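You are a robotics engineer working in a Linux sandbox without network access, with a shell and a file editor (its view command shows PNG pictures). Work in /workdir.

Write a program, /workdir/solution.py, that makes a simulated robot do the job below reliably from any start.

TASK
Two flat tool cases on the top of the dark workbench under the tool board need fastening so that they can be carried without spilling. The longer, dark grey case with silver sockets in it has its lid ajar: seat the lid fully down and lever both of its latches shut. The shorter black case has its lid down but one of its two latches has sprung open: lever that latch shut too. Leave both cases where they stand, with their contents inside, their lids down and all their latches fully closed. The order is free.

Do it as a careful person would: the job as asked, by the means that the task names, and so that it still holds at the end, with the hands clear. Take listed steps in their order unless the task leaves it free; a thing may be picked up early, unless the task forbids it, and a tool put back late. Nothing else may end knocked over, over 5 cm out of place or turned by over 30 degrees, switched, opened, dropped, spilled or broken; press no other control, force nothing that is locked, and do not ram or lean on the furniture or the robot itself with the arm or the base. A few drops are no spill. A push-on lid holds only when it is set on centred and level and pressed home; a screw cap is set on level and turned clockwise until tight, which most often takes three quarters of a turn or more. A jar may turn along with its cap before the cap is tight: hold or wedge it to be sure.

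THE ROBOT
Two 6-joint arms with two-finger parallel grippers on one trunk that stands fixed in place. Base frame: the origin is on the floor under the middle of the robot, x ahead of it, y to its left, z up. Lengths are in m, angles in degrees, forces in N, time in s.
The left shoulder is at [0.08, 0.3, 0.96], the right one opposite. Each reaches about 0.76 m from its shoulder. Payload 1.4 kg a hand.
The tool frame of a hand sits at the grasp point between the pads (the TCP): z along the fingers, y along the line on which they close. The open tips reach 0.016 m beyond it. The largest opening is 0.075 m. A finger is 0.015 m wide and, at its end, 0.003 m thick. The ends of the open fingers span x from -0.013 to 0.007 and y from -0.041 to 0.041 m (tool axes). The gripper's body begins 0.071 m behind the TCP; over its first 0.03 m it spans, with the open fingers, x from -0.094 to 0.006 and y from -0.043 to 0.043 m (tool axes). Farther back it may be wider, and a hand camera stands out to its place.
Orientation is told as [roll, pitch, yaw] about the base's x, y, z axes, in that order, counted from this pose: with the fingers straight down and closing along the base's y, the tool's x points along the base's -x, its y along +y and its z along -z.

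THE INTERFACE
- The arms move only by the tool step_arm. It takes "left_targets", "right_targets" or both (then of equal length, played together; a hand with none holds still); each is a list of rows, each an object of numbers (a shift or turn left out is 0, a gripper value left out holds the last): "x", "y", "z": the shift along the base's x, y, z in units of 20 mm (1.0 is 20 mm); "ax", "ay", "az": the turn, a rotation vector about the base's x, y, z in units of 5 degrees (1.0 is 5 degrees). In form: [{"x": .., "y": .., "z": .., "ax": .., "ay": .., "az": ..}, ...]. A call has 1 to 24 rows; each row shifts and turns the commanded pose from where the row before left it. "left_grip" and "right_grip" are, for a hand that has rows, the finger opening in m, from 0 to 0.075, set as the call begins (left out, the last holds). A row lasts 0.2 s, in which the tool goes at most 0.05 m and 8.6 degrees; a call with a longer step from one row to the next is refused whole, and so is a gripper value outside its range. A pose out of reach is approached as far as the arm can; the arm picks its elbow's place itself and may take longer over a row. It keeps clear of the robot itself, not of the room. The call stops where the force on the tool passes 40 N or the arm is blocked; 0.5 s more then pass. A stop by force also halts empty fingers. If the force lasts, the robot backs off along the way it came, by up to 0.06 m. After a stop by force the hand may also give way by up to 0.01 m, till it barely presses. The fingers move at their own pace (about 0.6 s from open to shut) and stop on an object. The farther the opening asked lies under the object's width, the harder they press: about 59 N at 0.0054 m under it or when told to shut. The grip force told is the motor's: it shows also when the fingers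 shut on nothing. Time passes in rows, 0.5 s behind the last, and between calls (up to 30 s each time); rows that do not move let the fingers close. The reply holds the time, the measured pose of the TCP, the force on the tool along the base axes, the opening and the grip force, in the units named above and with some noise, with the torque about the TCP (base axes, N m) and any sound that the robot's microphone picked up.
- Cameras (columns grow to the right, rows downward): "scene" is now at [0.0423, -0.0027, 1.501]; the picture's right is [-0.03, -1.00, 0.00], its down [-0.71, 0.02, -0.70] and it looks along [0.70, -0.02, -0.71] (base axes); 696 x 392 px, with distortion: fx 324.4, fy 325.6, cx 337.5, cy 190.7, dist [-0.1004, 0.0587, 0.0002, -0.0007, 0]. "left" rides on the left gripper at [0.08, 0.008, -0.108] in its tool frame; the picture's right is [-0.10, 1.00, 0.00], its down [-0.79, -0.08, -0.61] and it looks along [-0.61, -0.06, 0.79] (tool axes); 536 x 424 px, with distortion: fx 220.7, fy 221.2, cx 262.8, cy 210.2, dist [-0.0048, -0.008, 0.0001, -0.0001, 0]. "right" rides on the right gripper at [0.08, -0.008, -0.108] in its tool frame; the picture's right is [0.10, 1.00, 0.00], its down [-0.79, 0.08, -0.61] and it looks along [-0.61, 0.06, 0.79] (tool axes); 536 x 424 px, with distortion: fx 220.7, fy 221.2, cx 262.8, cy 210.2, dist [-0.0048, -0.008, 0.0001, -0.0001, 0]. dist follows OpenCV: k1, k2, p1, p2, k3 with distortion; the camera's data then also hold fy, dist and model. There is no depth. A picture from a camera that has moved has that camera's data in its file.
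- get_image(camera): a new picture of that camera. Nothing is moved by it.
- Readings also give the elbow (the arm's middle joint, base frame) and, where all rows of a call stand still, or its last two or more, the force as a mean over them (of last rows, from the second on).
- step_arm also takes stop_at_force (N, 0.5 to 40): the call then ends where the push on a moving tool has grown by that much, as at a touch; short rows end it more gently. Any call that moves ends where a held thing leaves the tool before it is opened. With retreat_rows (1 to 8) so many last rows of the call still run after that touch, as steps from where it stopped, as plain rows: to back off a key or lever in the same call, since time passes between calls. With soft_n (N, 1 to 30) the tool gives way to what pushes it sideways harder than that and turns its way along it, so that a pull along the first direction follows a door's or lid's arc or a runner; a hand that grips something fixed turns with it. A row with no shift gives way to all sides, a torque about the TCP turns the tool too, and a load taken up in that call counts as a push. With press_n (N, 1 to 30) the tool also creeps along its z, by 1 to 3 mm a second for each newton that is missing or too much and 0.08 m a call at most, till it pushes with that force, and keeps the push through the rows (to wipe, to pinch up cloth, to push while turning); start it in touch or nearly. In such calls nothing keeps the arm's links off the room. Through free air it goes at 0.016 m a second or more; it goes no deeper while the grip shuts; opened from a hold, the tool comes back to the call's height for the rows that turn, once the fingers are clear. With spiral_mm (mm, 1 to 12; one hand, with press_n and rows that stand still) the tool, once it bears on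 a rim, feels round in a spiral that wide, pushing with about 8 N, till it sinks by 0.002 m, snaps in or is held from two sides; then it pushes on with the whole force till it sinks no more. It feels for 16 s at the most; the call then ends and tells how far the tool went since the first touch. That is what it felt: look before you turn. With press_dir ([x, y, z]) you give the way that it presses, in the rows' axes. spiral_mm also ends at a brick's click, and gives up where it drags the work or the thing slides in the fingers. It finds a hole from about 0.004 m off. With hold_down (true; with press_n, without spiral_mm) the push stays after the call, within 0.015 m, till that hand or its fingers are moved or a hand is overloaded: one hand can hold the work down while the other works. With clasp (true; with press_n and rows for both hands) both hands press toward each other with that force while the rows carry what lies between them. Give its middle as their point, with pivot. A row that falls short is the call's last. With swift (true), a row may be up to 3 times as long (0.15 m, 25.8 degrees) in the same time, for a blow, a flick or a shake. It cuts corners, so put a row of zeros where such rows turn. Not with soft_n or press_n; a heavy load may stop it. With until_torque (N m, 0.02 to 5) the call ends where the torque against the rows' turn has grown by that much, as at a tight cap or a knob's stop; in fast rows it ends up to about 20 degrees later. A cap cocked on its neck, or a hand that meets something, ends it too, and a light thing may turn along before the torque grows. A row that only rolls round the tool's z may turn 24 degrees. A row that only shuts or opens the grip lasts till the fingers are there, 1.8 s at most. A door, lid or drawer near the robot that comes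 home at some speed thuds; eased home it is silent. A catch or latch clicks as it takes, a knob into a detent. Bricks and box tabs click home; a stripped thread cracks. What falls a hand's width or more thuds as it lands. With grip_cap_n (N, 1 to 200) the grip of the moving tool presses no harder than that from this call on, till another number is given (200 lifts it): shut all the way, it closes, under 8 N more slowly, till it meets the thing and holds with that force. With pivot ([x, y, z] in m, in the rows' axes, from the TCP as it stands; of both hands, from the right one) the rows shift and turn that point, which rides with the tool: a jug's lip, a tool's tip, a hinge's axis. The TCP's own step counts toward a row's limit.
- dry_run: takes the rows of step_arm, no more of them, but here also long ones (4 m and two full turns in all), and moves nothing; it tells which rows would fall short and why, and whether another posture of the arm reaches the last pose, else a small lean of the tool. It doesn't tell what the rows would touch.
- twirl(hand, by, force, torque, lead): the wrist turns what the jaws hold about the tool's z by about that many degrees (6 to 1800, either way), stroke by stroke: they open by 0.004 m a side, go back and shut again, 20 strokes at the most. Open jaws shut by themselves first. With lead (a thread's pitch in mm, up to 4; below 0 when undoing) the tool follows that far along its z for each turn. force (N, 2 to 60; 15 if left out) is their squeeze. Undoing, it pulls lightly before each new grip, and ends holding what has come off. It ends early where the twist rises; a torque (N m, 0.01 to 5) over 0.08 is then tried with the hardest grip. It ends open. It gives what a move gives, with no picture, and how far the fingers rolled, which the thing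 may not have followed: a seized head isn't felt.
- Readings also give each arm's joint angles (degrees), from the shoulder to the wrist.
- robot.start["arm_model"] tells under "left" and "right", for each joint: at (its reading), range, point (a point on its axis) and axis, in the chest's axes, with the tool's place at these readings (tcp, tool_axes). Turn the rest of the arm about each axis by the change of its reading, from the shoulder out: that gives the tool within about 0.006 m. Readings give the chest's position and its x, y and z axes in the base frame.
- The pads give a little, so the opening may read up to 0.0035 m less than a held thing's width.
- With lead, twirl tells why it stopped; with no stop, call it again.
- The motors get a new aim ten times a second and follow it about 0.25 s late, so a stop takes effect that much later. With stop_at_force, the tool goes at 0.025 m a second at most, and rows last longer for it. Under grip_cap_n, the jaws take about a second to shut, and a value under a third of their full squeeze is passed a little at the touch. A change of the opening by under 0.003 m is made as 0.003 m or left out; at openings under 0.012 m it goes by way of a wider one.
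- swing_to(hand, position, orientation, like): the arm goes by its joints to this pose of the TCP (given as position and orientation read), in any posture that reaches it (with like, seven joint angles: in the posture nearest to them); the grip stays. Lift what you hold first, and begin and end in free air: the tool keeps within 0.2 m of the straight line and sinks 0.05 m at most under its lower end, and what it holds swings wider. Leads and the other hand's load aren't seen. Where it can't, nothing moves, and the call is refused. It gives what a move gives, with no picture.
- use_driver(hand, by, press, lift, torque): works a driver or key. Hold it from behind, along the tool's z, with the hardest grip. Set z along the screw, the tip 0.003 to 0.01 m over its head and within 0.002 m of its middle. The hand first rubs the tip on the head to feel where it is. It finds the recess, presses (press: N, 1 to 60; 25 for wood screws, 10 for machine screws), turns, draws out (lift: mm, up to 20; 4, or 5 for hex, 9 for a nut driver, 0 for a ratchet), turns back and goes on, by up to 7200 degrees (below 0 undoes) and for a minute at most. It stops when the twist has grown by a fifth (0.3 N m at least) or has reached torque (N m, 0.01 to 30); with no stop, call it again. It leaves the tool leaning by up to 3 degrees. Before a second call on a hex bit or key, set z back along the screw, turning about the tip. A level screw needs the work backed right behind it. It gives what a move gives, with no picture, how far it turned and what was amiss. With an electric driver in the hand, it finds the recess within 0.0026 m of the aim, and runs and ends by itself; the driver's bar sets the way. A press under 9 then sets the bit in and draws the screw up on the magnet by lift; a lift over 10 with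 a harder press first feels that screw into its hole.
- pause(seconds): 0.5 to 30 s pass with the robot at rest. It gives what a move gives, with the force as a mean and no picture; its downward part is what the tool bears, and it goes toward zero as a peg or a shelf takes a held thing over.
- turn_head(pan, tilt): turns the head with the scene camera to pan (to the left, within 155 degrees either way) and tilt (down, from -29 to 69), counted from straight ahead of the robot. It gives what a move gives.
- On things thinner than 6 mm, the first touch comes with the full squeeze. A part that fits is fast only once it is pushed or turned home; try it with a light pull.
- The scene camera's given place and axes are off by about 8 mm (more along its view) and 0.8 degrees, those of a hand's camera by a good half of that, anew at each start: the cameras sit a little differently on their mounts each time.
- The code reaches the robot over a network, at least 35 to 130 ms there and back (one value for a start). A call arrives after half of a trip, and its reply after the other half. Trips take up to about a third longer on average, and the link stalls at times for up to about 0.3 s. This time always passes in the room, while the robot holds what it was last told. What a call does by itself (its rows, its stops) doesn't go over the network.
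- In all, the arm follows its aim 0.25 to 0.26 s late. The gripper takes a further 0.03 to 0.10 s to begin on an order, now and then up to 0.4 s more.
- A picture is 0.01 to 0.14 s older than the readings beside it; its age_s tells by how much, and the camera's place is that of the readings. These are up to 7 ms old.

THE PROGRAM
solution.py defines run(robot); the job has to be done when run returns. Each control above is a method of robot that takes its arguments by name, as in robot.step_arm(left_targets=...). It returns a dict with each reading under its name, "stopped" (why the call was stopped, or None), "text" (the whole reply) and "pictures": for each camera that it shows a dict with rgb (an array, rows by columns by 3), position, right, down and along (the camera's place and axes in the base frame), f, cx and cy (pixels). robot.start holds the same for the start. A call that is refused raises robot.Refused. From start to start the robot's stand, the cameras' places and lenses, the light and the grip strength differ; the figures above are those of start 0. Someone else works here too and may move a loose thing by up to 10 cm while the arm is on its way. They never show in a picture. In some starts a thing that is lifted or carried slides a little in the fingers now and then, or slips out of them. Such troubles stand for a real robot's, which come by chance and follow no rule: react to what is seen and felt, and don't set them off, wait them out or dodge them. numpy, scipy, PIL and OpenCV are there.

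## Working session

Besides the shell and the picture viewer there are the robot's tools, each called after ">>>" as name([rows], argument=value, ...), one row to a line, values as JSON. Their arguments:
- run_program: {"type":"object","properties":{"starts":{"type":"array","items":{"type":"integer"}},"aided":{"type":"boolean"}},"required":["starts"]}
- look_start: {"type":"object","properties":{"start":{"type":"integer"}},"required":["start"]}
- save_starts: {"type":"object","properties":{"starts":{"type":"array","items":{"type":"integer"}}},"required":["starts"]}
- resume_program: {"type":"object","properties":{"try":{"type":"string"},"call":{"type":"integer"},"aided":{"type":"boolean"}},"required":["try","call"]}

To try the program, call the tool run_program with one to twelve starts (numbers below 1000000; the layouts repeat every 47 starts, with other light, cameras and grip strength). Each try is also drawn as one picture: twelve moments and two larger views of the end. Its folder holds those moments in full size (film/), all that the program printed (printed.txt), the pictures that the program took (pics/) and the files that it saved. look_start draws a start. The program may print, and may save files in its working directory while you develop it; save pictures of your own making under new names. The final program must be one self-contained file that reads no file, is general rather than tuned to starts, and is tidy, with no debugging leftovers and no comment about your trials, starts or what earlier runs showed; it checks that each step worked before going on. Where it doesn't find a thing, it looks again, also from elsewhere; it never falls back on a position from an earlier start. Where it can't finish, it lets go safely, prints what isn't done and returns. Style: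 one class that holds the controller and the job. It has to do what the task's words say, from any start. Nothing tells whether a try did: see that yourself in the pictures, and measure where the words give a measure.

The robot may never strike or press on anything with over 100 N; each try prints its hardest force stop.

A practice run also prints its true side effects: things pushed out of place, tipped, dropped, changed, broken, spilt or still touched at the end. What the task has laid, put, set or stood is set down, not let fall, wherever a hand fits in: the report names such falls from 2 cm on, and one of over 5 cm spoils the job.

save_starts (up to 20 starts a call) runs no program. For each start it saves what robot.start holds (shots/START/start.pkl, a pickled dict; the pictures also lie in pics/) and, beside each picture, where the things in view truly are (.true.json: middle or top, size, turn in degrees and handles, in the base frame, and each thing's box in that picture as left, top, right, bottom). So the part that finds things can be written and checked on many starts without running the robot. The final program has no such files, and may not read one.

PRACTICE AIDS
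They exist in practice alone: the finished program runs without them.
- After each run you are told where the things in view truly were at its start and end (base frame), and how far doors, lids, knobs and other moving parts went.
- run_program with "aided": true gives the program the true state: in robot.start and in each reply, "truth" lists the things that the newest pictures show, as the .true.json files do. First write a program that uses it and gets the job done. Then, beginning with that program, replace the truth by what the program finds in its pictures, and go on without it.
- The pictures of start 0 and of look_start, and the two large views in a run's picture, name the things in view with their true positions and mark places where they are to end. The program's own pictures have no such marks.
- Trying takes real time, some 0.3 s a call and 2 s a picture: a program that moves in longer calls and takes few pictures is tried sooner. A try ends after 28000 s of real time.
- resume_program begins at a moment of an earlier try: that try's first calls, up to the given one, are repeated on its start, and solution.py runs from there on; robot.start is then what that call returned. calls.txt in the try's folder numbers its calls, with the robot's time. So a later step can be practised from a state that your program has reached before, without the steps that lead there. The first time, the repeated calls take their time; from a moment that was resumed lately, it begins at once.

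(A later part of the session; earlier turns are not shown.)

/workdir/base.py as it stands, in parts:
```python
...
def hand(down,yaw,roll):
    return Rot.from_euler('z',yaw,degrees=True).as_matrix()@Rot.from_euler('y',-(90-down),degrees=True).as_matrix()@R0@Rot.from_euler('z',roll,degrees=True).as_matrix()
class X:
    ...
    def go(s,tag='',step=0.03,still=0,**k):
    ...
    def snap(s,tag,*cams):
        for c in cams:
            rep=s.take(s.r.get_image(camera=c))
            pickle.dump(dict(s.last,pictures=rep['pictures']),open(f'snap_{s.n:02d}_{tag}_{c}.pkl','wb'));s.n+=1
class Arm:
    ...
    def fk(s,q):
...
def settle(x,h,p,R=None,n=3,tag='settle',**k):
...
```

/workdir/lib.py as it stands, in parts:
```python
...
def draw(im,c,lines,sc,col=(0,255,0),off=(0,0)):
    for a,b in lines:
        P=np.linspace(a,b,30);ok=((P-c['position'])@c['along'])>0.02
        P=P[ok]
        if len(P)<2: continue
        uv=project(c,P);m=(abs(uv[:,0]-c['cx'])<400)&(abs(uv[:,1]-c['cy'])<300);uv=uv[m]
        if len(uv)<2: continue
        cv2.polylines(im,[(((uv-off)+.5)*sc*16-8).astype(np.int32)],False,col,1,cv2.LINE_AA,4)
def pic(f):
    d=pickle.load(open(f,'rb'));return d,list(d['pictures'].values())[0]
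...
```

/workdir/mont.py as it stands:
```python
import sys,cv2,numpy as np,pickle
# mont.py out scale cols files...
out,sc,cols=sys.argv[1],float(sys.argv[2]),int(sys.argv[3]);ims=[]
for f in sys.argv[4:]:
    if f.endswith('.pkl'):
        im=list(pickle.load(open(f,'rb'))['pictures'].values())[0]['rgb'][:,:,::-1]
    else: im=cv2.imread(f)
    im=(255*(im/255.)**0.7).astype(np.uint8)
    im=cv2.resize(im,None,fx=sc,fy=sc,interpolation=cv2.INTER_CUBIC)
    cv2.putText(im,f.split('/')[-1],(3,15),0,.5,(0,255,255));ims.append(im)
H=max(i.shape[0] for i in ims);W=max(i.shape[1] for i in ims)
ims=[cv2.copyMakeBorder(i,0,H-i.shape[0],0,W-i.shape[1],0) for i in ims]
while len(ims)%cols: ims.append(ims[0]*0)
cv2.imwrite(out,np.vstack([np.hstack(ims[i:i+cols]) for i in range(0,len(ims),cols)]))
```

>>> run_program(starts=[0])

```text
start 0: the program ran to its end; ended at 16 s after 20 calls; force stops 0; side effects: none; picture: runs/010_start0/film.png
truly, at the start (base frame, m): bit case left latch middle [0.564, -0.13, 1.087], turned to 80.0 degrees (shut 0.0, open 80.0); socket set case lid middle [0.646, 0.05, 1.136], turned to 29.7 degrees (shut 0.0, open 105.0); socket set case left latch middle [0.57, 0.146, 1.087], turned to 80.0 degrees (shut 0.0, open 80.0); socket set case right latch middle [0.57, -0.046, 1.087], turned to 80.0 degrees (shut 0.0, open 80.0); bit case right latch middle [0.576, -0.27, 1.105], turned to 0.0 degrees (shut 0.0, open 80.0); bit case middle [0.622, -0.2, 1.091], turned -90.0 degrees; quarter-inch socket middle [0.614, 0.155, 1.092], turned -90.0 degrees; bit case lid middle [0.623, -0.2, 1.116], turned to -0.0 degrees (shut 0.0, open 105.0); quarter-inch socket middle [0.614, 0.125, 1.092], turned -90.0 degrees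; quarter-inch socket middle [0.614, 0.095, 1.092], turned -90.0 degrees; quarter-inch socket middle [0.614, 0.065, 1.092], turned -90.0 degrees; glove tub middle [0.7, 0.207, 0.665], turned -90.0 degrees; socket set case middle [0.632, 0.05, 1.089], turned -90.0 degrees; quarter-inch socket middle [0.614, 0.035, 1.092], turned -90.0 degrees; patch kit case right latch middle [0.718, 0.415, 1.1], turned to 0.0 degrees (shut 0.0, open 80.0); pannier bag middle [0.78, 0.387, 0.764], turned -90.0 degrees
truly, at the end (base frame, m): bit case left latch middle [0.564, -0.13, 1.087], turned to 80.0 degrees (shut 0.0, open 80.0); socket set case lid middle [0.646, 0.05, 1.136], turned to 29.7 degrees (shut 0.0, open 105.0); socket set case left latch middle [0.57, 0.146, 1.087], turned to 80.0 degrees (shut 0.0, open 80.0); socket set case right latch middle [0.57, -0.046, 1.087], turned to 80.0 degrees (shut 0.0, open 80.0); quarter-inch socket middle [0.614, 0.005, 1.092], turned -90.0 degrees; quarter-inch socket middle [0.614, 0.035, 1.092], turned -90.0 degrees; quarter-inch socket middle [0.614, 0.065, 1.092], turned -90.0 degrees; socket set case middle [0.632, 0.05, 1.089], turned -90.0 degrees; quarter-inch socket middle [0.614, 0.095, 1.092], turned -90.0 degrees; bit case lid middle [0.623, -0.2, 1.116], turned to -0.0 degrees (shut 0.0, open 105.0); bit case middle [0.622, -0.2, 1.091], turned -90.0 degrees; quarter-inch socket middle [0.614, 0.155, 1.092], turned -90.0 degrees; quarter-inch socket middle [0.614, 0.125, 1.092], turned -90.0 degrees; bit case right latch middle [0.576, -0.27, 1.105], turned to 0.0 degrees (shut 0.0, open 80.0); patch kit case right latch middle [0.718, 0.415, 1.1], turned to 0.0 degrees (shut 0.0, open 80.0); patch kit case left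 latch middle [0.708, 0.489, 1.1], turned to 0.0 degrees (shut 0.0, open 80.0)
truly, parts that move: bit case left latch turns from 0 (shut) to 80 (open) degrees: 80 at the start, 80 to 80 on the way, 80 at the end; socket set case lid turns from 0 (shut) to 105 (open) degrees: 29.7 at the start, 29.7 to 29.7 on the way, 29.7 at the end; socket set case left latch turns from 0 (shut) to 80 (open) degrees: 80 at the start, 80 to 80 on the way, 80 at the end; socket set case right latch turns from 0 (shut) to 80 (open) degrees: 80 at the start, 80 to 80 on the way, 80 at the end; bit case right latch turns from 0 (shut) to 80 (open) degrees: 0 at the start, 0 to 0 on the way, 0 at the end; bit case lid turns from 0 (shut) to 105 (open) degrees: -0 at the start, -0 to -0 on the way, -0 at the end; patch kit case right latch turns from 0 (shut) to 80 (open) degrees: 0 at the start, 0 to 0 on the way, 0 at the end; patch kit case left latch turns from 0 (shut) to 80 (open) degrees: 0 at the start, 0 to 0 on the way, 0 at the end
up1        t2.0 left p[0.4004 0.3002 0.9994] err[ 0.4  0.2 -0.6] rot[0.  0.4 0. ] F[5.3, 0.4, 2.3] w0.0749 stop:False [] 
up1        t2.0 right p[ 0.3997 -0.2994  0.9997] err[-0.3  0.6 -0.3] rot[-0.1  0.7  0.1] F[2.2, -0.2, 2.3] w0.0749 stop:False [] 
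up2        t4.6 left p[0.4774 0.2503 1.1962] err[-2.6  0.3 -3.8] rot[-0.2  0.6  0.2] F[-3.9, 0.7, -5.4] w0.0749 stop:False [] 
up2        t4.6 right p[ 0.4786 -0.2987  1.1982] err[-1.4  1.3 -1.8] rot[ 0.2  0.4 -0. ] F[1.3, 1.6, 1.6] w0.0749 stop:False [] 
s          t6.0 left p[0.5595 0.1914 1.1928] err[-0.5  1.4  2.8] rot[-0.2 -0.3  0.6] F[-8.2, 0.6, -7.2] w0.0749 stop:False [] 
s          t6.0 right p[ 0.5596 -0.308   1.1816] err[-0.4  2.   1.6] rot[-0.2 -0.3 -0.1] F[-6.0, 2.8, -5.3] w0.0749 stop:False [] 
s          t7.4 left p[0.5586 0.1665 1.2011] err[-1.4  6.5  1.1] rot[ 4.3 -5.   1.1] F[-0.6, -1.3, -1.7] w0.0749 stop:False [] 
s          t7.4 right p[ 0.5835 -0.2873  1.1828] err[-16.5 -17.3   2.8] rot[-6.4 -7.1 -2. ] F[-5.5, 0.8, -3.0] w0.0749 stop:False [] 
s          t9.9 left p[0.5384 0.1694 1.2042] err[-1.6  9.4  4.2] rot[ 5.4 -1.2  0.3] F[-4.8, 3.4, -4.6] w0.0749 stop:False [] 
s          t9.9 right p[ 0.5451 -0.2552  1.178 ] err[-14.9 -15.2  -2. ] rot[-8.6  0.9 -0.2] F[-0.2, -0.4, -1.8] w0.0749 stop:False [] 
s          t11.3 left p[0.5174 0.1039 1.2021] err[17.4 53.9 -7.9] rot[ 5.  -2.  -0.3] F[-0.6, -0.5, 0.6] w0.0749 stop:False [] 
s          t11.3 right p[ 0.5013 -0.2533  1.1954] err[  1.3 -13.3 -14.6] rot[-8.2  1.9  3.2] F[-5.2, -2.8, -7.8] w0.0749 stop:False [] 
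s          t13.4 left p[0.5184 0.3039 1.1991] err[ 18.4  53.9 -10.9] rot[ 5.  -1.7  0. ] F[-0.5, -0.2, -3.5] w0.0749 stop:False [] 
s          t13.4 right p[ 0.545  -0.119   1.1758] err[ -5.  -19.   -4.2] rot[-7.9 -2.9  0.8] F[-1.8, -1.0, -0.2] w0.0749 stop:False [] 
s          t15.7 left p[0.5173 0.3024 1.1996] err[ 17.3  52.4 -10.4] rot[12.6  3.2 28.4] F[4.4, 2.7, 2.4] w0.0749 stop:False [] 
s          t15.7 right p[ 0.5299 -0.0476  1.1662] err[  9.9 -47.6 -13.8] rot[-10.3   1.9   2. ] F[7.8, 4.3, 5.3] w0.0 stop:False []
```

```bash
cd /workdir; D=$(ls -d runs/* | tail -1); python3 mont.py v/a.png 1 3 $D/snap*.pkl
```

```text
(no output)
```

View /workdir/v/a.png

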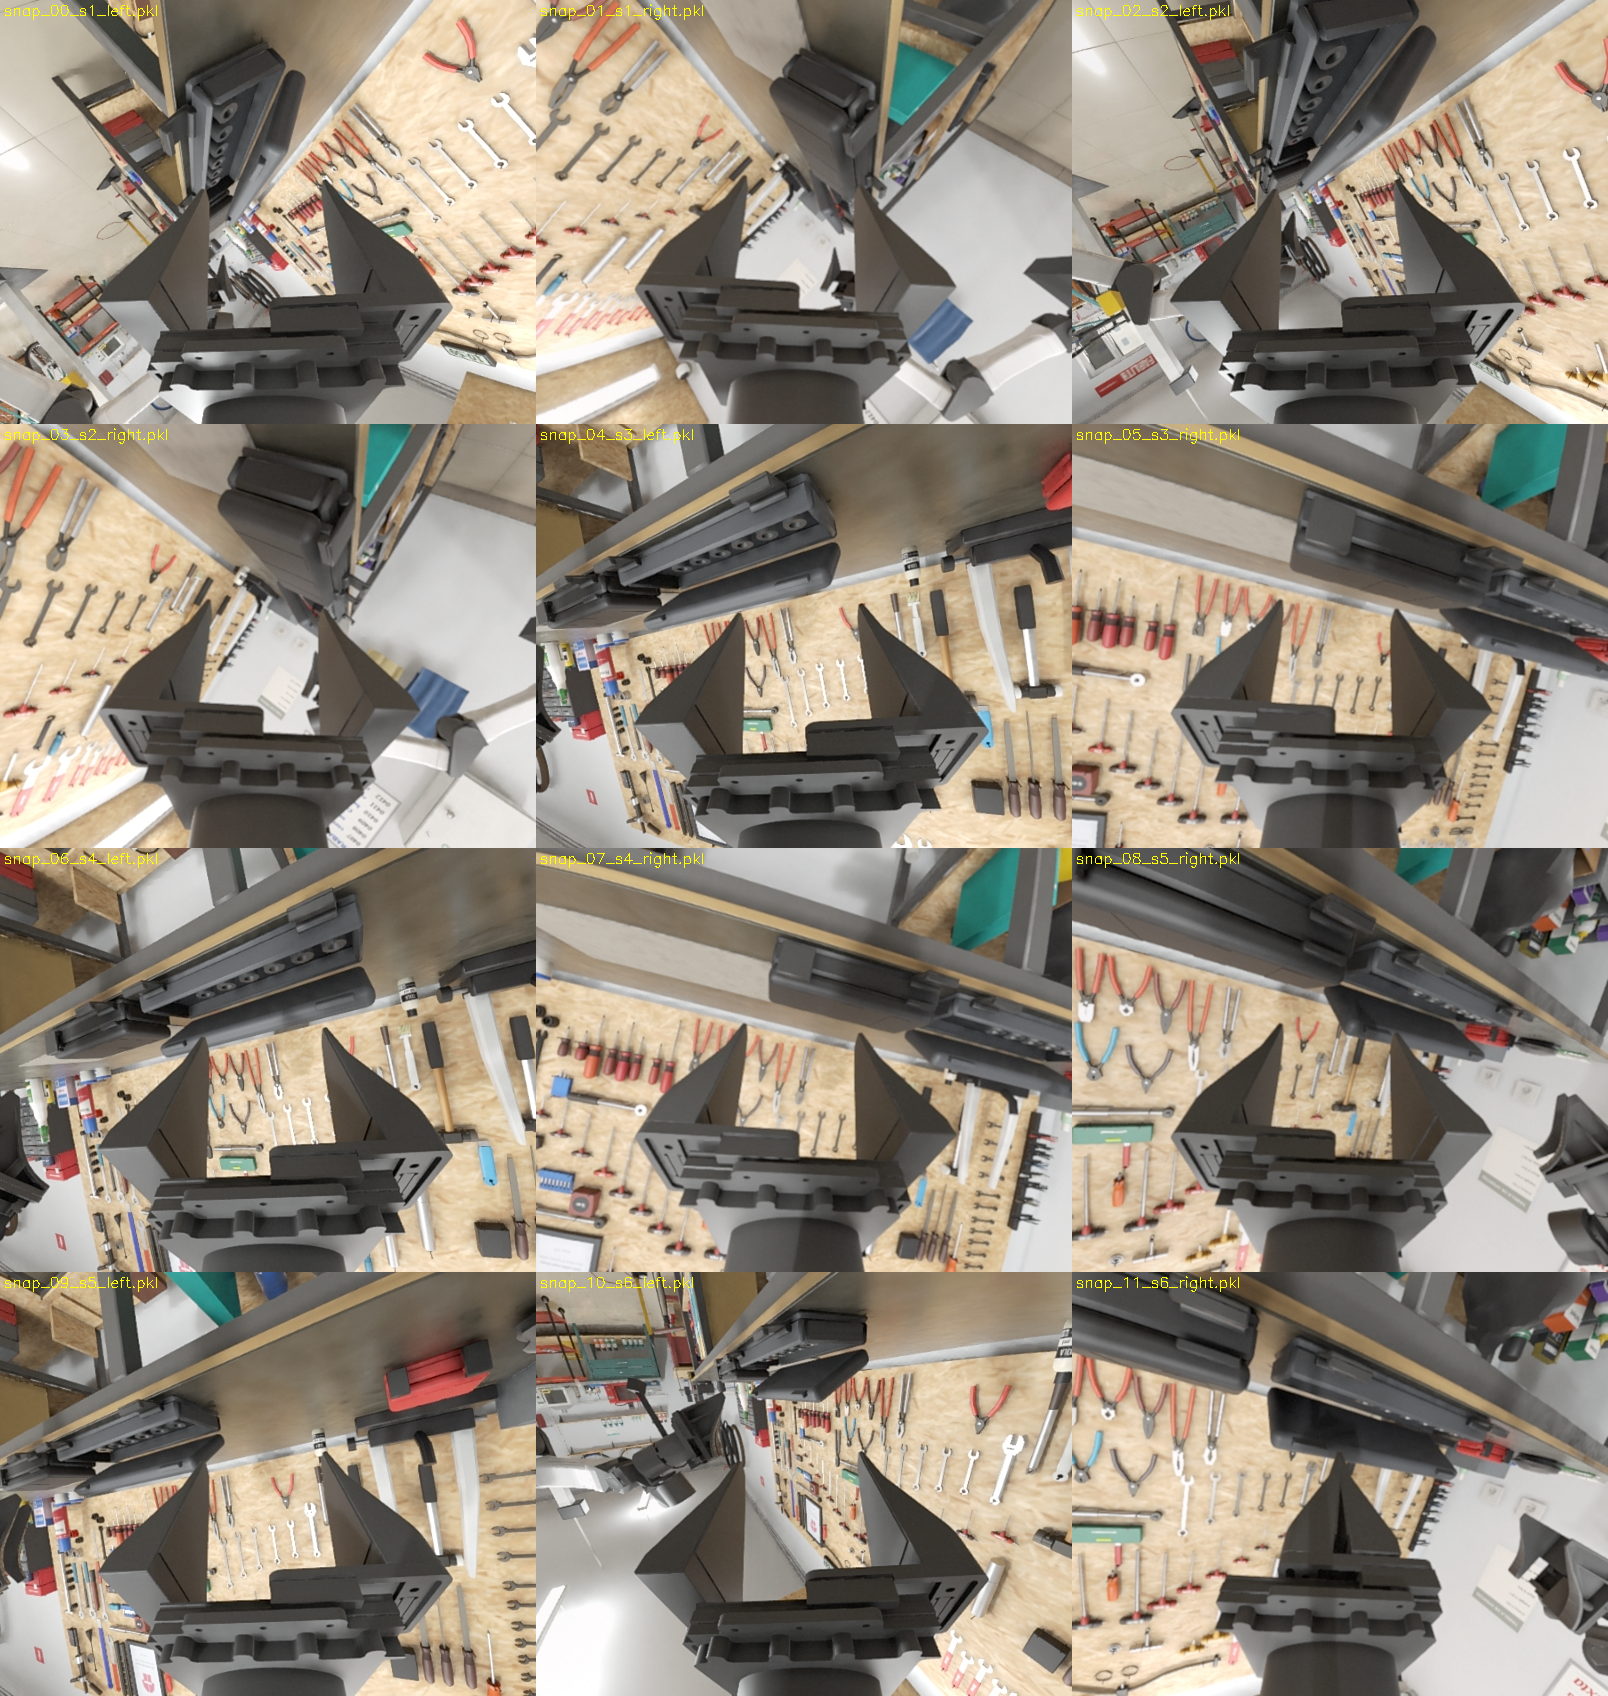

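```bash
cd /workdir; cat >> lib.py <<'E'
def crop(f,x0,y0,x1,y1,sc,g=0.55,lines=None,cam=None):
    d,c=pic(f) if isinstance(f,str) else (None,f)
    im=c['rgb'][y0:y1,x0:x1,::-1].astype(np.float32)
    im=np.clip(255*(im/170.)**g,0,255).astype(np.uint8)
    im=cv2.resize(im,None,fx=sc,fy=sc,interpolation=cv2.INTER_CUBIC)
    for u in range((x0//20+1)*20,x1,20):
        X=int((u-x0+.5)*sc);cv2.line(im,(X,0),(X,8),(0,0,255));cv2.putText(im,str(u),(X-12,20),0,.4,(0,0,255))
    for v in range((y0//20+1)*20,y1,20):
        Y=int((v-y0+.5)*sc);cv2.line(im,(0,Y),(8,Y),(0,0,255));cv2.putText(im,str(v),(10,Y+4),0,.4,(0,0,255))
    if lines: draw(im,cam or c,lines,sc,off=(x0,y0))
    return im
E
python3 -c "
from lib import *
D='runs/010_start0/'
a=crop(D+'snap_00_s1_left.pkl',140,30,300,190,5)
b=crop(D+'snap_02_s2_left.pkl',150,0,310,160,5)
c=crop(D+'snap_03_s2_right.pkl',210,10,370,170,5)
d=crop(D+'snap_04_s3_left.pkl',160,20,320,180,5)
cv2.imwrite('v/a.png',np.vstack([np.hstack([a,b]),np.hstack([c,d])]))
"
```

```text
(no output)
```

View /workdir/v/a.png

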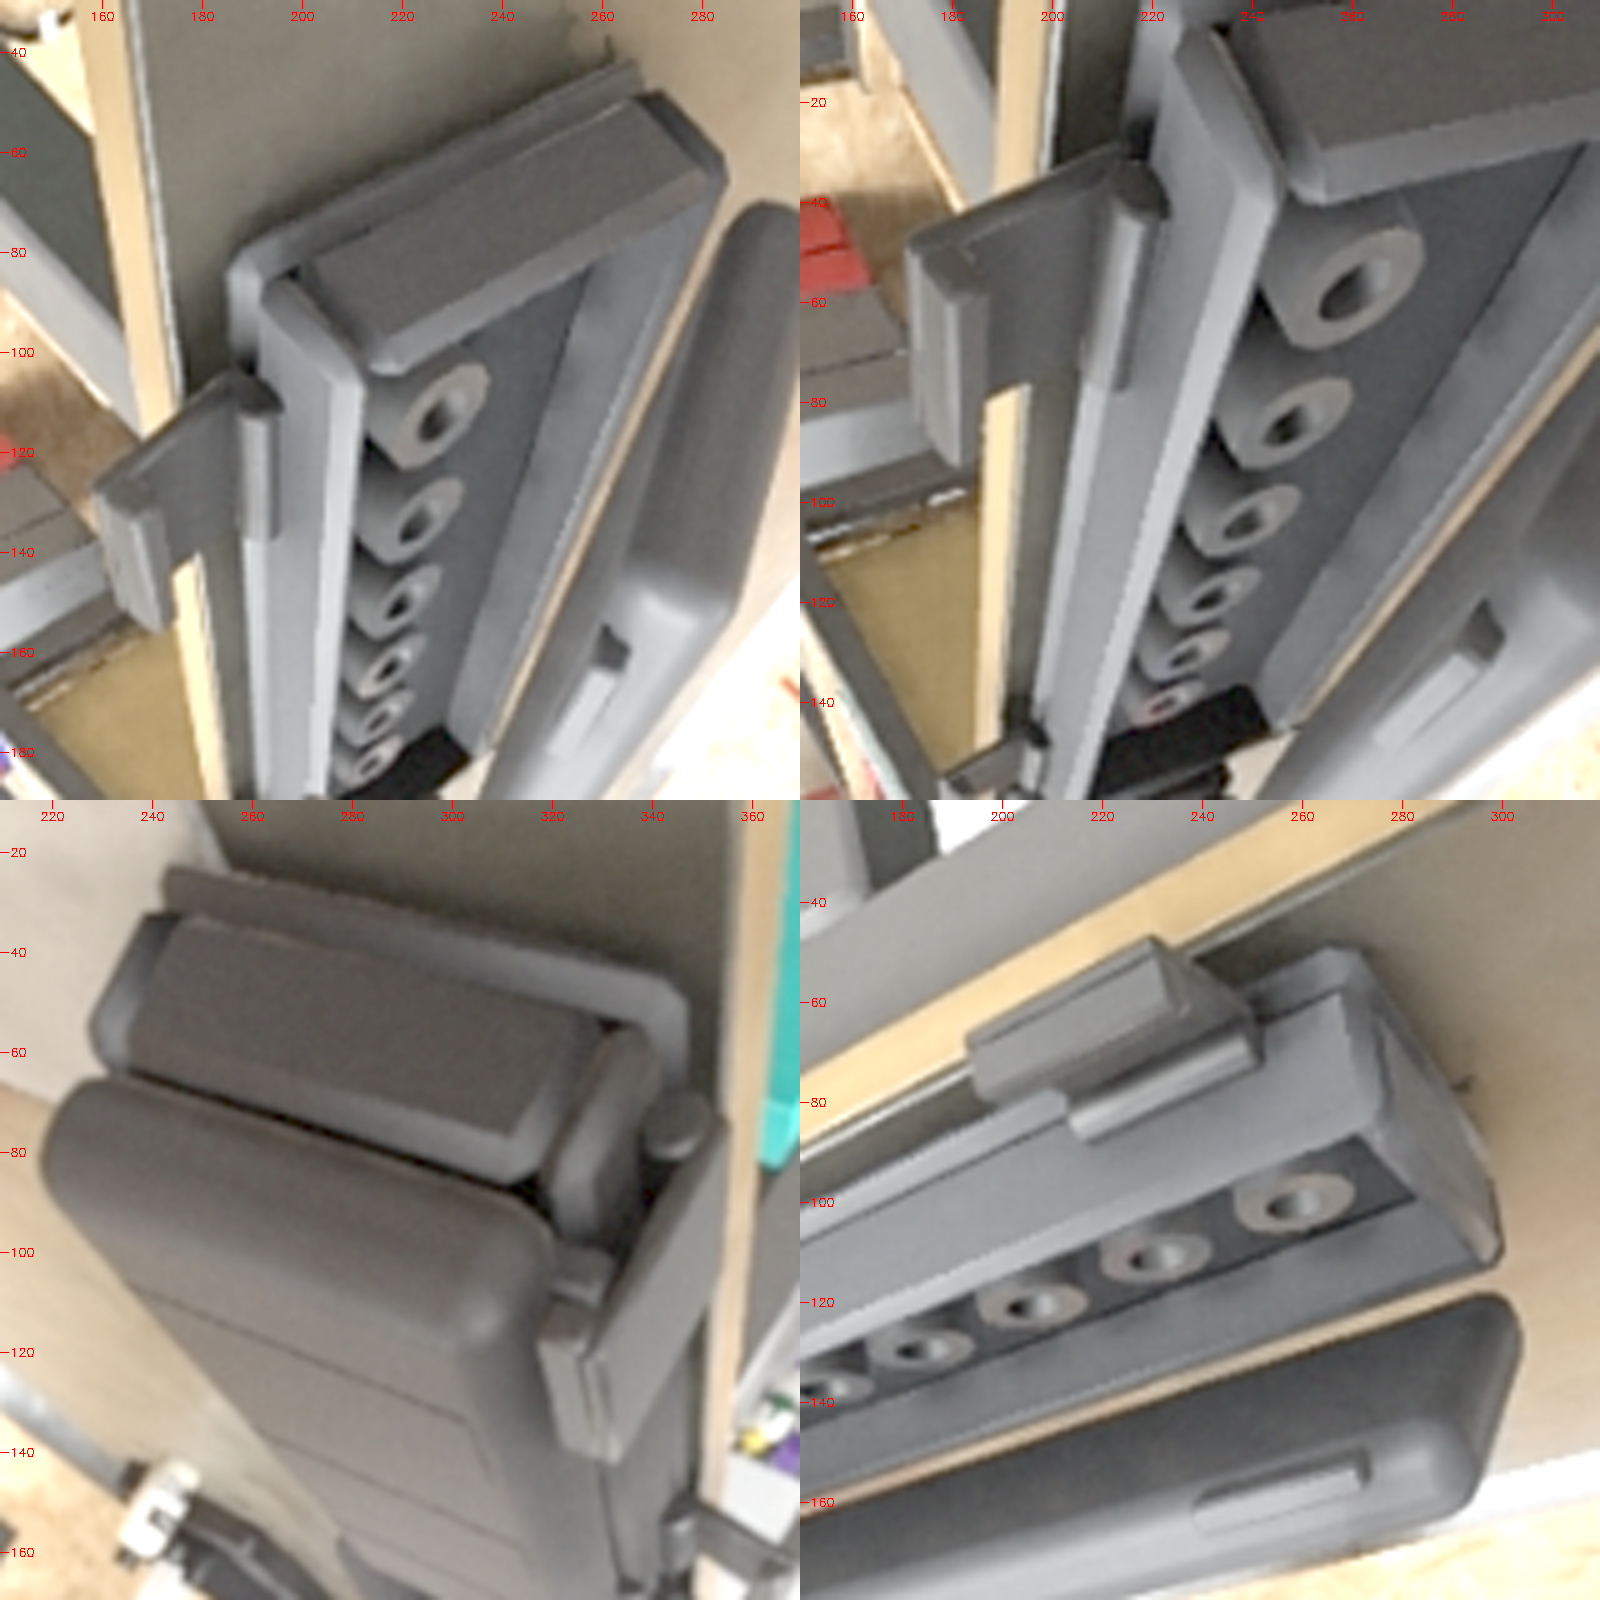

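```bash
cd /workdir; grep -n "" runs/009_start0/calls.txt | sed -n '9,13p'; cat > exp.py <<'E'
def run(robot):
    x=X(robot)
    x.go('back',left=((.53,.19,1.122),hand(0,-37,0)),left_grip=0.075)
    settle(x,'left',(.56,.178,1.122),n=2)
    x.snap('pre','left')
    settle(x,'left',(.587,.162,1.122),step=0.004,n=2)
    x.snap('straddle','left')
    for w in (0.068,0.064,0.061,0.058,0.055,0.0):
        x.go('pinch%.3f'%w,left=(x.cmd['left'][0],None),left_grip=w,still=3);print(x.last['left_gripper_force'])
    x.snap('pinched','left')
    x.go('open',left=(x.cmd['left'][0],None),left_grip=0.075,still=3)
    x.go('back',left=((.55,.185,1.122),None))
    x.snap('after','left')
E
cat base.py exp.py > solution.py; python3 -c "import solution"
```

```text
9:9 19.9 s step_arm
10:10 21.2 s step_arm
11:11 22.4 s step_arm
12:12 23.1 s step_arm
13:13 23.9 s step_arm
```

>>> resume_program(try="runs/009_start0", call=11, aided=true)

```text
start 0: the program ran to its end; ended at 39 s after 18 calls; force stops 0; side effects: socket set case is still touched; picture: runs/011_start0/film.png
truly, at the start (base frame, m): bit case left latch middle [0.564, -0.13, 1.087], turned to 80.0 degrees (shut 0.0, open 80.0); socket set case lid middle [0.646, 0.05, 1.136], turned to 29.7 degrees (shut 0.0, open 105.0); socket set case left latch middle [0.57, 0.146, 1.087], turned to 80.0 degrees (shut 0.0, open 80.0); socket set case right latch middle [0.57, -0.046, 1.087], turned to 80.0 degrees (shut 0.0, open 80.0); bit case right latch middle [0.576, -0.27, 1.105], turned to 0.0 degrees (shut 0.0, open 80.0); bit case middle [0.622, -0.2, 1.091], turned -90.0 degrees; quarter-inch socket middle [0.614, 0.155, 1.092], turned -90.0 degrees; bit case lid middle [0.623, -0.2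, 1.116], turned to -0.0 degrees (shut 0.0, open 105.0); quarter-inch socket middle [0.614, 0.125, 1.092], turned -90.0 degrees; quarter-inch socket middle [0.614, 0.095, 1.092], turned -90.0 degrees; quarter-inch socket middle [0.614, 0.065, 1.092], turned -90.0 degrees; glove tub middle [0.7, 0.207, 0.665], turned -90.0 degrees; socket set case middle [0.632, 0.05, 1.089], turned -90.0 degrees; quarter-inch socket middle [0.614, 0.035, 1.092], turned -90.0 degrees; patch kit case right latch middle [0.718, 0.415, 1.1], turned to 0.0 degrees (shut 0.0, open 80.0); pannier bag middle [0.78, 0.387, 0.764], turned -90.0 degrees
truly, at the end (base frame, m): bit case left latch middle [0.564, -0.13, 1.087], turned to 80.0 degrees (shut 0.0, open 80.0); socket set case lid middle [0.613, 0.049, 1.115], turned to -0.0 degrees (shut 0.0, open 105.0); socket set case left latch middle [0.597, 0.159, 1.105], turned to 9.1 degrees (shut 0.0, open 80.0); socket set case right latch middle [0.518, -0.016, 1.087], turned to 80.0 degrees (shut 0.0, open 80.0); socket set case middle [0.611, 0.05, 1.089], turned -111.0 degrees; quarter-inch socket middle [0.591, 0.012, 1.092], turned -106.0 degrees; bit case lid middle [0.623, -0.2, 1.116], turned to -0.0 degrees (shut 0.0, open 105.0); bit case middle [0.622, -0.2, 1.091], turned -90.0 degrees; patch kit case right latch middle [0.718, 0.415, 1.1], turned to 0.0 degrees (shut 0.0, open 80.0); bit case right latch middle [0.576, -0.27, 1.105], turned to 0.0 degrees (shut 0.0, open 80.0); patch kit case lid middle [0.754, 0.458, 1.107], turned to -0.0 degrees (shut 0.0, open 105.0); patch kit case middle [0.752, 0.457, 1.087], turned -82.0 degrees; patch kit case left latch middle [0.708, 0.489, 1.1], turned to 0.0 degrees (shut 0.0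, open 80.0); saddle bag middle [0.68, 0.579, 1.095], turned -80.0 degrees; tyre glue bottle middle [0.98, 0.275, 1.117], turned -90.0 degrees; spoke box middle [0.78, 0.137, 0.728], turned -90.0 degrees
truly, parts that move: bit case left latch turns from 0 (shut) to 80 (open) degrees: 80 at the start, 80 to 80 on the way, 80 at the end; socket set case lid turns from 0 (shut) to 105 (open) degrees: 29.7 at the start, -0 to 29.7 on the way, -0 at the end; socket set case left latch turns from 0 (shut) to 80 (open) degrees: 80 at the start, 7.8 to 80 on the way, 9.1 at the end; socket set case right latch turns from 0 (shut) to 80 (open) degrees: 80 at the start, 80 to 80 on the way, 80 at the end; bit case right latch turns from 0 (shut) to 80 (open) degrees: 0 at the start, 0 to 0 on the way, 0 at the end; bit case lid turns from 0 (shut) to 105 (open) degrees: -0 at the start, -0 to -0 on the way, -0 at the end; patch kit case right latch turns from 0 (shut) to 80 (open) degrees: 0 at the start, 0 to 0 on the way, 0 at the end; patch kit case left latch turns from 0 (shut) to 80 (open) degrees: 0 at the start, 0 to 0 on the way, 0 at the end
77] err[-5.   3.3  5.7] rot[-0.6 -1.  -0.6] F[-5.4, 2.0, -2.5] w0.0749 stop:False []  S[0.634, 0.051, 1.089]/-91.0/t0 S[-0.0, 8.3, 80.0] B[0.622, -0.2, 1.091]/-90.0/t2 B[-0.0, 80.0, 0.0]
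settle     t28.5 left p[0.5856 0.1621 1.1218] err[-5.4   2.74  4.36] rot[-0.6 -0.5 -0.7] F[-3.9, 1.1, -1.9] w0.0749 stop:False []  S[0.634, 0.051, 1.089]/-91.0/t0 S[-0.0, 8.3, 80.0] B[0.622, -0.2, 1.091]/-90.0/t2 B[-0.0, 80.0, 0.0]
pinch0.068 t29.9 left p[0.5859 0.162  1.1219] err[-5.1   2.64  4.46] rot[-0.7 -0.4 -0.4] F[-2.8, 1.8, 0.8] w0.0688 stop:False []  S[0.634, 0.051, 1.089]/-91.0/t0 S[-0.0, 7.8, 80.0] B[0.622, -0.2, 1.091]/-90.0/t2 B[-0.0, 80.0, 0.0]
6.0
pinch0.064 t31.1 left p[0.5877 0.1646 1.1216] err[-3.3   5.24  4.16] rot[-0.5 -0.5  0.3] F[1.0, 0.1, 0.0] w0.0637 stop:True ['stopped in row 1 (left hand): the held thing left the tool; the commanded pose is now the measured one']  S[0.625, 0.048, 1.089]/-100.0/t0 S[-0.0, 10.2, 80.0] B[0.622, -0.2, 1.091]/-90.0/t2 B[-0.0, 80.0, 0.0]
0.1
pinch0.061 t32.5 left p[0.5876 0.1642 1.1215] err[-3.4   4.84  4.06] rot[-0.5 -0.4  0.2] F[-0.9, 0.2, -0.1] w0.0611 stop:False []  S[0.625, 0.048, 1.089]/-100.0/t0 S[-0.0, 10.2, 80.0] B[0.622, -0.2, 1.091]/-90.0/t2 B[-0.0, 80.0, 0.0]
4.2
pinch0.058 t33.3 left p[0.5885 0.166  1.1223] err[-2.5   6.64  4.86] rot[-0.5 -0.6  0.6] F[2.8, 0.2, 1.3] w0.0579 stop:True ['stopped in row 1 (left hand): the held thing left the tool; the commanded pose is now the measured one']  S[0.611, 0.047, 1.089]/-110.0/t0 S[0.0, 16.4, 80.0] B[0.622, -0.2, 1.091]/-90.0/t2 B[-0.0, 80.0, 0.0]
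0.2
pinch0.055 t34.6 left p[0.5887 0.167  1.1224] err[-2.3   7.64  4.96] rot[-0.6 -0.7  0.8] F[-0.3, -0.7, 0.0] w0.0563 stop:False []  S[0.611, 0.047, 1.09]/-110.0/t0 S[0.0, 16.0, 80.0] B[0.622, -0.2, 1.091]/-90.0/t2 B[-0.0, 80.0, 0.0]
15.8
pinch0.000 t36.0 left p[0.592  0.1703 1.1235] err[ 1.   10.94  6.06] rot[-0.9 -0.6  2.7] F[0.6, -1.6, 0.1] w0.0538 stop:False []  S[0.61, 0.051, 1.091]/-112.0/t3 S[0.1, 7.8, 80.0] B[0.622, -0.2, 1.091]/-90.0/t2 B[-0.0, 80.0, 0.0]
58.3
open       t37.6 left p[0.59   0.1668 1.1235] err[-1.    7.44  6.06] rot[-0.8 -0.7  1.4] F[0.1, -0.6, 0.8] w0.0749 stop:False []  S[0.611, 0.05, 1.089]/-111.0/t0 S[-0.0, 9.1, 80.0] B[0.622, -0.2, 1.091]/-90.0/t2 B[-0.0, 80.0, 0.0]
back       t38.5 left p[0.5491 0.1908 1.1237] err[-0.9  5.8  1.7] rot[-0.6  0.1  0.9] F[6.6, -0.9, 1.7] w0.0749 stop:False []  S[0.611, 0.05, 1.089]/-111.0/t0 S[-0.0, 9.1, 80.0] B[0.622, -0.2, 1.091]/-90.0/t2 B[-0.0, 80.0, 0.0]
```

```bash
cd /workdir; cat >> base.py <<'E'
def wrench(A,q,F,T,tip=(0,0,.01)):
    p,R,P,Ax=A.fk(q);c=p+R@tip
    dq=np.degrees((np.cross(Ax,c-P)@F+Ax@T)/A.K)
    return A.fk(np.array(q)+dq)[:2],dq
E
cat > exp.py <<'E'
def run(robot):
    x=X(robot);A=Arm(robot,'left')
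    x.go('back',left=((.53,.15,1.122),hand(0,0,0)),left_grip=0.055)
    settle(x,'left',(.55,.149,1.122),n=1)
    settle(x,'left',(.566,.149,1.122),step=0.004,n=2)
    x.snap('straddle','left')
    x.go('pinch',left=(x.cmd['left'][0],None),left_grip=0.,still=6);print(x.last['left_gripper_force'])
    x.snap('pinched','left')
    q=x.last['left_joint angles']
    for t in np.arange(0.1,1.3,0.1):
        (p,R),dq=wrench(A,q,np.array([0,0,-min(5,t*7)]),np.array([0,t,0]))
        rep=x.go('T%.1f'%t,left=(p,R),step=0.005,still=2);print(np.round(np.array(rep['left_joint angles'])-q,1),rep['left_torque'])
        if 'click' in rep['text'] or rep['stopped']: break
    x.snap('twisted','left')
    x.go('unload',left=A.fk(x.last['left_joint angles'])[:2])
    x.go('open',left=(x.cmd['left'][0],None),left_grip=0.06,still=3)
    x.go('back',left=((.54,.15,1.122),None))
E
cat base.py exp.py > solution.py; python3 -c "import solution"
```

```text
(no output)
```

>>> resume_program(try="runs/009_start0", call=11, aided=true)

```text
start 0: the program ran to its end; ended at 50 s after 25 calls; force stops 0; side effects: socket set case lid is still touched; picture: runs/012_start0/film.png
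truly, at the start (base frame, m): bit case left latch middle [0.564, -0.13, 1.087], turned to 80.0 degrees (shut 0.0, open 80.0); socket set case lid middle [0.646, 0.05, 1.136], turned to 29.7 degrees (shut 0.0, open 105.0); socket set case left latch middle [0.57, 0.146, 1.087], turned to 80.0 degrees (shut 0.0, open 80.0); socket set case right latch middle [0.57, -0.046, 1.087], turned to 80.0 degrees (shut 0.0, open 80.0); bit case right latch middle [0.576, -0.27, 1.105], turned to 0.0 degrees (shut 0.0, open 80.0); bit case middle [0.622, -0.2, 1.091], turned -90.0 degrees; quarter-inch socket middle [0.614, 0.155, 1.092], turned -90.0 degrees; bit case lid middle [0.623, -0.2, 1.116], turned to -0.0 degrees (shut 0.0, open 105.0); quarter-inch socket middle [0.614, 0.125, 1.092], turned -90.0 degrees; quarter-inch socket middle [0.614, 0.095, 1.092], turned -90.0 degrees; quarter-inch socket middle [0.614, 0.065, 1.092], turned -90.0 degrees; glove tub middle [0.7, 0.207, 0.665], turned -90.0 degrees; socket set case middle [0.632, 0.05, 1.089], turned -90.0 degrees; quarter-inch socket middle [0.614, 0.035, 1.092], turned -90.0 degrees; patch kit case right latch middle [0.718, 0.415, 1.1], turned to 0.0 degrees (shut 0.0, open 80.0); pannier bag middle [0.78, 0.387, 0.764], turned -90.0 degrees
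truly, at the end (base frame, m): socket set case lid middle [0.636, 0.051, 1.115], turned to -0.0 degrees (shut 0.0, open 105.0); socket set case left latch middle [0.582, 0.148, 1.105], turned to 8.5 degrees (shut 0.0, open 80.0); socket set case right latch middle [0.57, -0.044, 1.087], turned to 80.0 degrees (shut 0.0, open 80.0); socket set case middle [0.633, 0.051, 1.089], turned -91.0 degrees; bit case lid middle [0.623, -0.2, 1.116], turned to -0.0 degrees (shut 0.0, open 105.0); bit case middle [0.622, -0.2, 1.091], turned -90.0 degrees; bit case right latch middle [0.576, -0.27, 1.105], turned to 0.0 degrees (shut 0.0, open 80.0); patch kit case right latch middle [0.718, 0.415, 1.1], turned to 0.0 degrees (shut 0.0, open 80.0); patch kit case lid middle [0.754, 0.458, 1.107], turned to -0.0 degrees (shut 0.0, open 105.0); patch kit case middle [0.752, 0.457, 1.087], turned -82.0 degrees; patch kit case left latch middle [0.708, 0.489, 1.1], turned to 0.0 degrees (shut 0.0, open 80.0); tyre glue bottle middle [0.98, 0.275, 1.117], turned -90.0 degrees; saddle bag middle [0.68, 0.579, 1.095], turned -80.0 degrees; spoke box middle [0.78, 0.137, 0.728], turned -90.0 degrees
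truly, parts that move: bit case left latch turns from 0 (shut) to 80 (open) degrees: 80 at the start, 80 to 80 on the way, 80 at the end; socket set case lid turns from 0 (shut) to 105 (open) degrees: 29.7 at the start, -0 to 29.7 on the way, -0 at the end; socket set case left latch turns from 0 (shut) to 80 (open) degrees: 80 at the start, 8.3 to 80 on the way, 8.5 at the end; socket set case right latch turns from 0 (shut) to 80 (open) degrees: 80 at the start, 80 to 80 on the way, 80 at the end; bit case right latch turns from 0 (shut) to 80 (open) degrees: 0 at the start, 0 to 0 on the way, 0 at the end; bit case lid turns from 0 (shut) to 105 (open) degrees: -0 at the start, -0 to -0 on the way, -0 at the end; patch kit case right latch turns from 0 (shut) to 80 (open) degrees: 0 at the start, 0 to 0 on the way, 0 at the end; patch kit case lid turns from 0 (shut) to 105 (open) degrees: -0 at the start, -0 to -0 on the way, -0 at the end
0.1] [-0.02, -0.17, 0.26]
T0.7       t40.9 left p[0.566  0.1482 1.1227] err[10.4909 -5.3588 73.6492] rot[ -5.9 -13.4  -0.3] F[4.1, -2.1, 6.0] w0.0336 stop:False []  S[0.633, 0.051, 1.089]/-91.0/t0 S[0.0, 8.4, 80.0] B[0.622, -0.2, 1.091]/-90.0/t2 B[-0.0, None, 0.0]
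[ 0.   0.   0.   0.8 -0.8 -0.2 -0.1] [-0.06, -0.11, 0.19]
T0.8       t42.1 left p[0.566  0.1482 1.1224] err[11.6519 -5.8863 77.4129] rot[ -6.2 -14.1  -0.3] F[2.9, -3.0, 4.9] w0.0336 stop:False []  S[0.633, 0.051, 1.089]/-91.0/t0 S[0.0, 8.4, 80.0] B[0.622, -0.2, 1.091]/-90.0/t2 B[-0.0, None, 0.0]
[ 0.   0.   0.   0.8 -0.7 -0.3 -0.1] [-0.01, -0.16, 0.26]
T0.9       t43.2 left p[0.5659 0.1482 1.1223] err[12.488  -6.3118 80.2815] rot[ -6.4 -14.6  -0.3] F[3.6, -3.7, 6.7] w0.0336 stop:False []  S[0.633, 0.051, 1.089]/-91.0/t0 S[0.0, 8.4, 80.0] B[0.622, -0.2, 1.091]/-90.0/t2 B[-0.0, None, 0.0]
[ 0.   0.   0.   0.7 -0.5 -0.3 -0.1] [-0.06, -0.19, 0.19]
T1.0       t44.4 left p[0.5658 0.1483 1.122 ] err[13.35   -6.6488 82.9366] rot[ -6.7 -15.2  -0.4] F[3.5, -3.2, 6.4] w0.0336 stop:False []  S[0.633, 0.051, 1.089]/-91.0/t0 S[0.0, 8.4, 80.0] B[0.622, -0.2, 1.091]/-90.0/t2 B[-0.0, None, 0.0]
[ 0.   0.   0.   0.8 -0.5 -0.3  0. ] [-0.01, -0.18, 0.28]
T1.1       t45.5 left p[0.5657 0.1483 1.1212] err[14.2377 -7.0972 85.078 ] rot[ -6.9 -15.7  -0.4] F[3.9, -3.0, 6.9] w0.0336 stop:False []  S[0.633, 0.051, 1.089]/-91.0/t0 S[0.0, 8.4, 80.0] B[0.622, -0.2, 1.091]/-90.0/t2 B[-0.0, None, 0.0]
[ 0.   0.   0.   0.8 -0.3 -0.3  0. ] [-0.06, -0.23, 0.21]
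T1.2       t46.7 left p[0.5656 0.1483 1.1208] err[15.1511 -7.557  87.6053] rot[ -7.2 -16.1  -0.4] F[3.8, -2.9, 6.5] w0.0336 stop:False []  S[0.633, 0.051, 1.089]/-91.0/t0 S[0.0, 8.4, 80.0] B[0.622, -0.2, 1.091]/-90.0/t2 B[-0.0, None, 0.0]
[ 0.   0.   0.   0.8 -0.2 -0.3  0. ] [-0.08, -0.21, 0.21]
unload     t47.9 left p[0.5657 0.1485 1.126 ] err[0.1006 0.4759 6.1709] rot[-0.3 -1.3 -0.1] F[6.3, -3.1, 2.0] w0.0336 stop:False []  S[0.633, 0.051, 1.089]/-91.0/t0 S[0.0, 8.5, 80.0] B[0.622, -0.2, 1.091]/-90.0/t2 B[-0.0, None, 0.0]
open       t49.5 left p[0.5656 0.1483 1.1255] err[0.0006 0.2759 5.6709] rot[-0.3 -1.2 -0.1] F[3.3, -1.7, 0.1] w0.0595 stop:False []  S[0.633, 0.051, 1.089]/-91.0/t0 S[-0.0, 8.5, 80.0] B[0.622, -0.2, 1.091]/-90.0/t2 B[-0.0, None, 0.0]
back       t50.2 left p[0.5418 0.1517 1.1237] err[1.8 1.7 1.7] rot[-0.1 -0.7 -0.3] F[5.6, -1.3, 2.3] w0.0595 stop:False []  S[0.633, 0.051, 1.089]/-91.0/t0 S[-0.0, 8.5, 80.0] B[0.622, -0.2, 1.091]/-90.0/t2 B[-0.0, None, 0.0]
```

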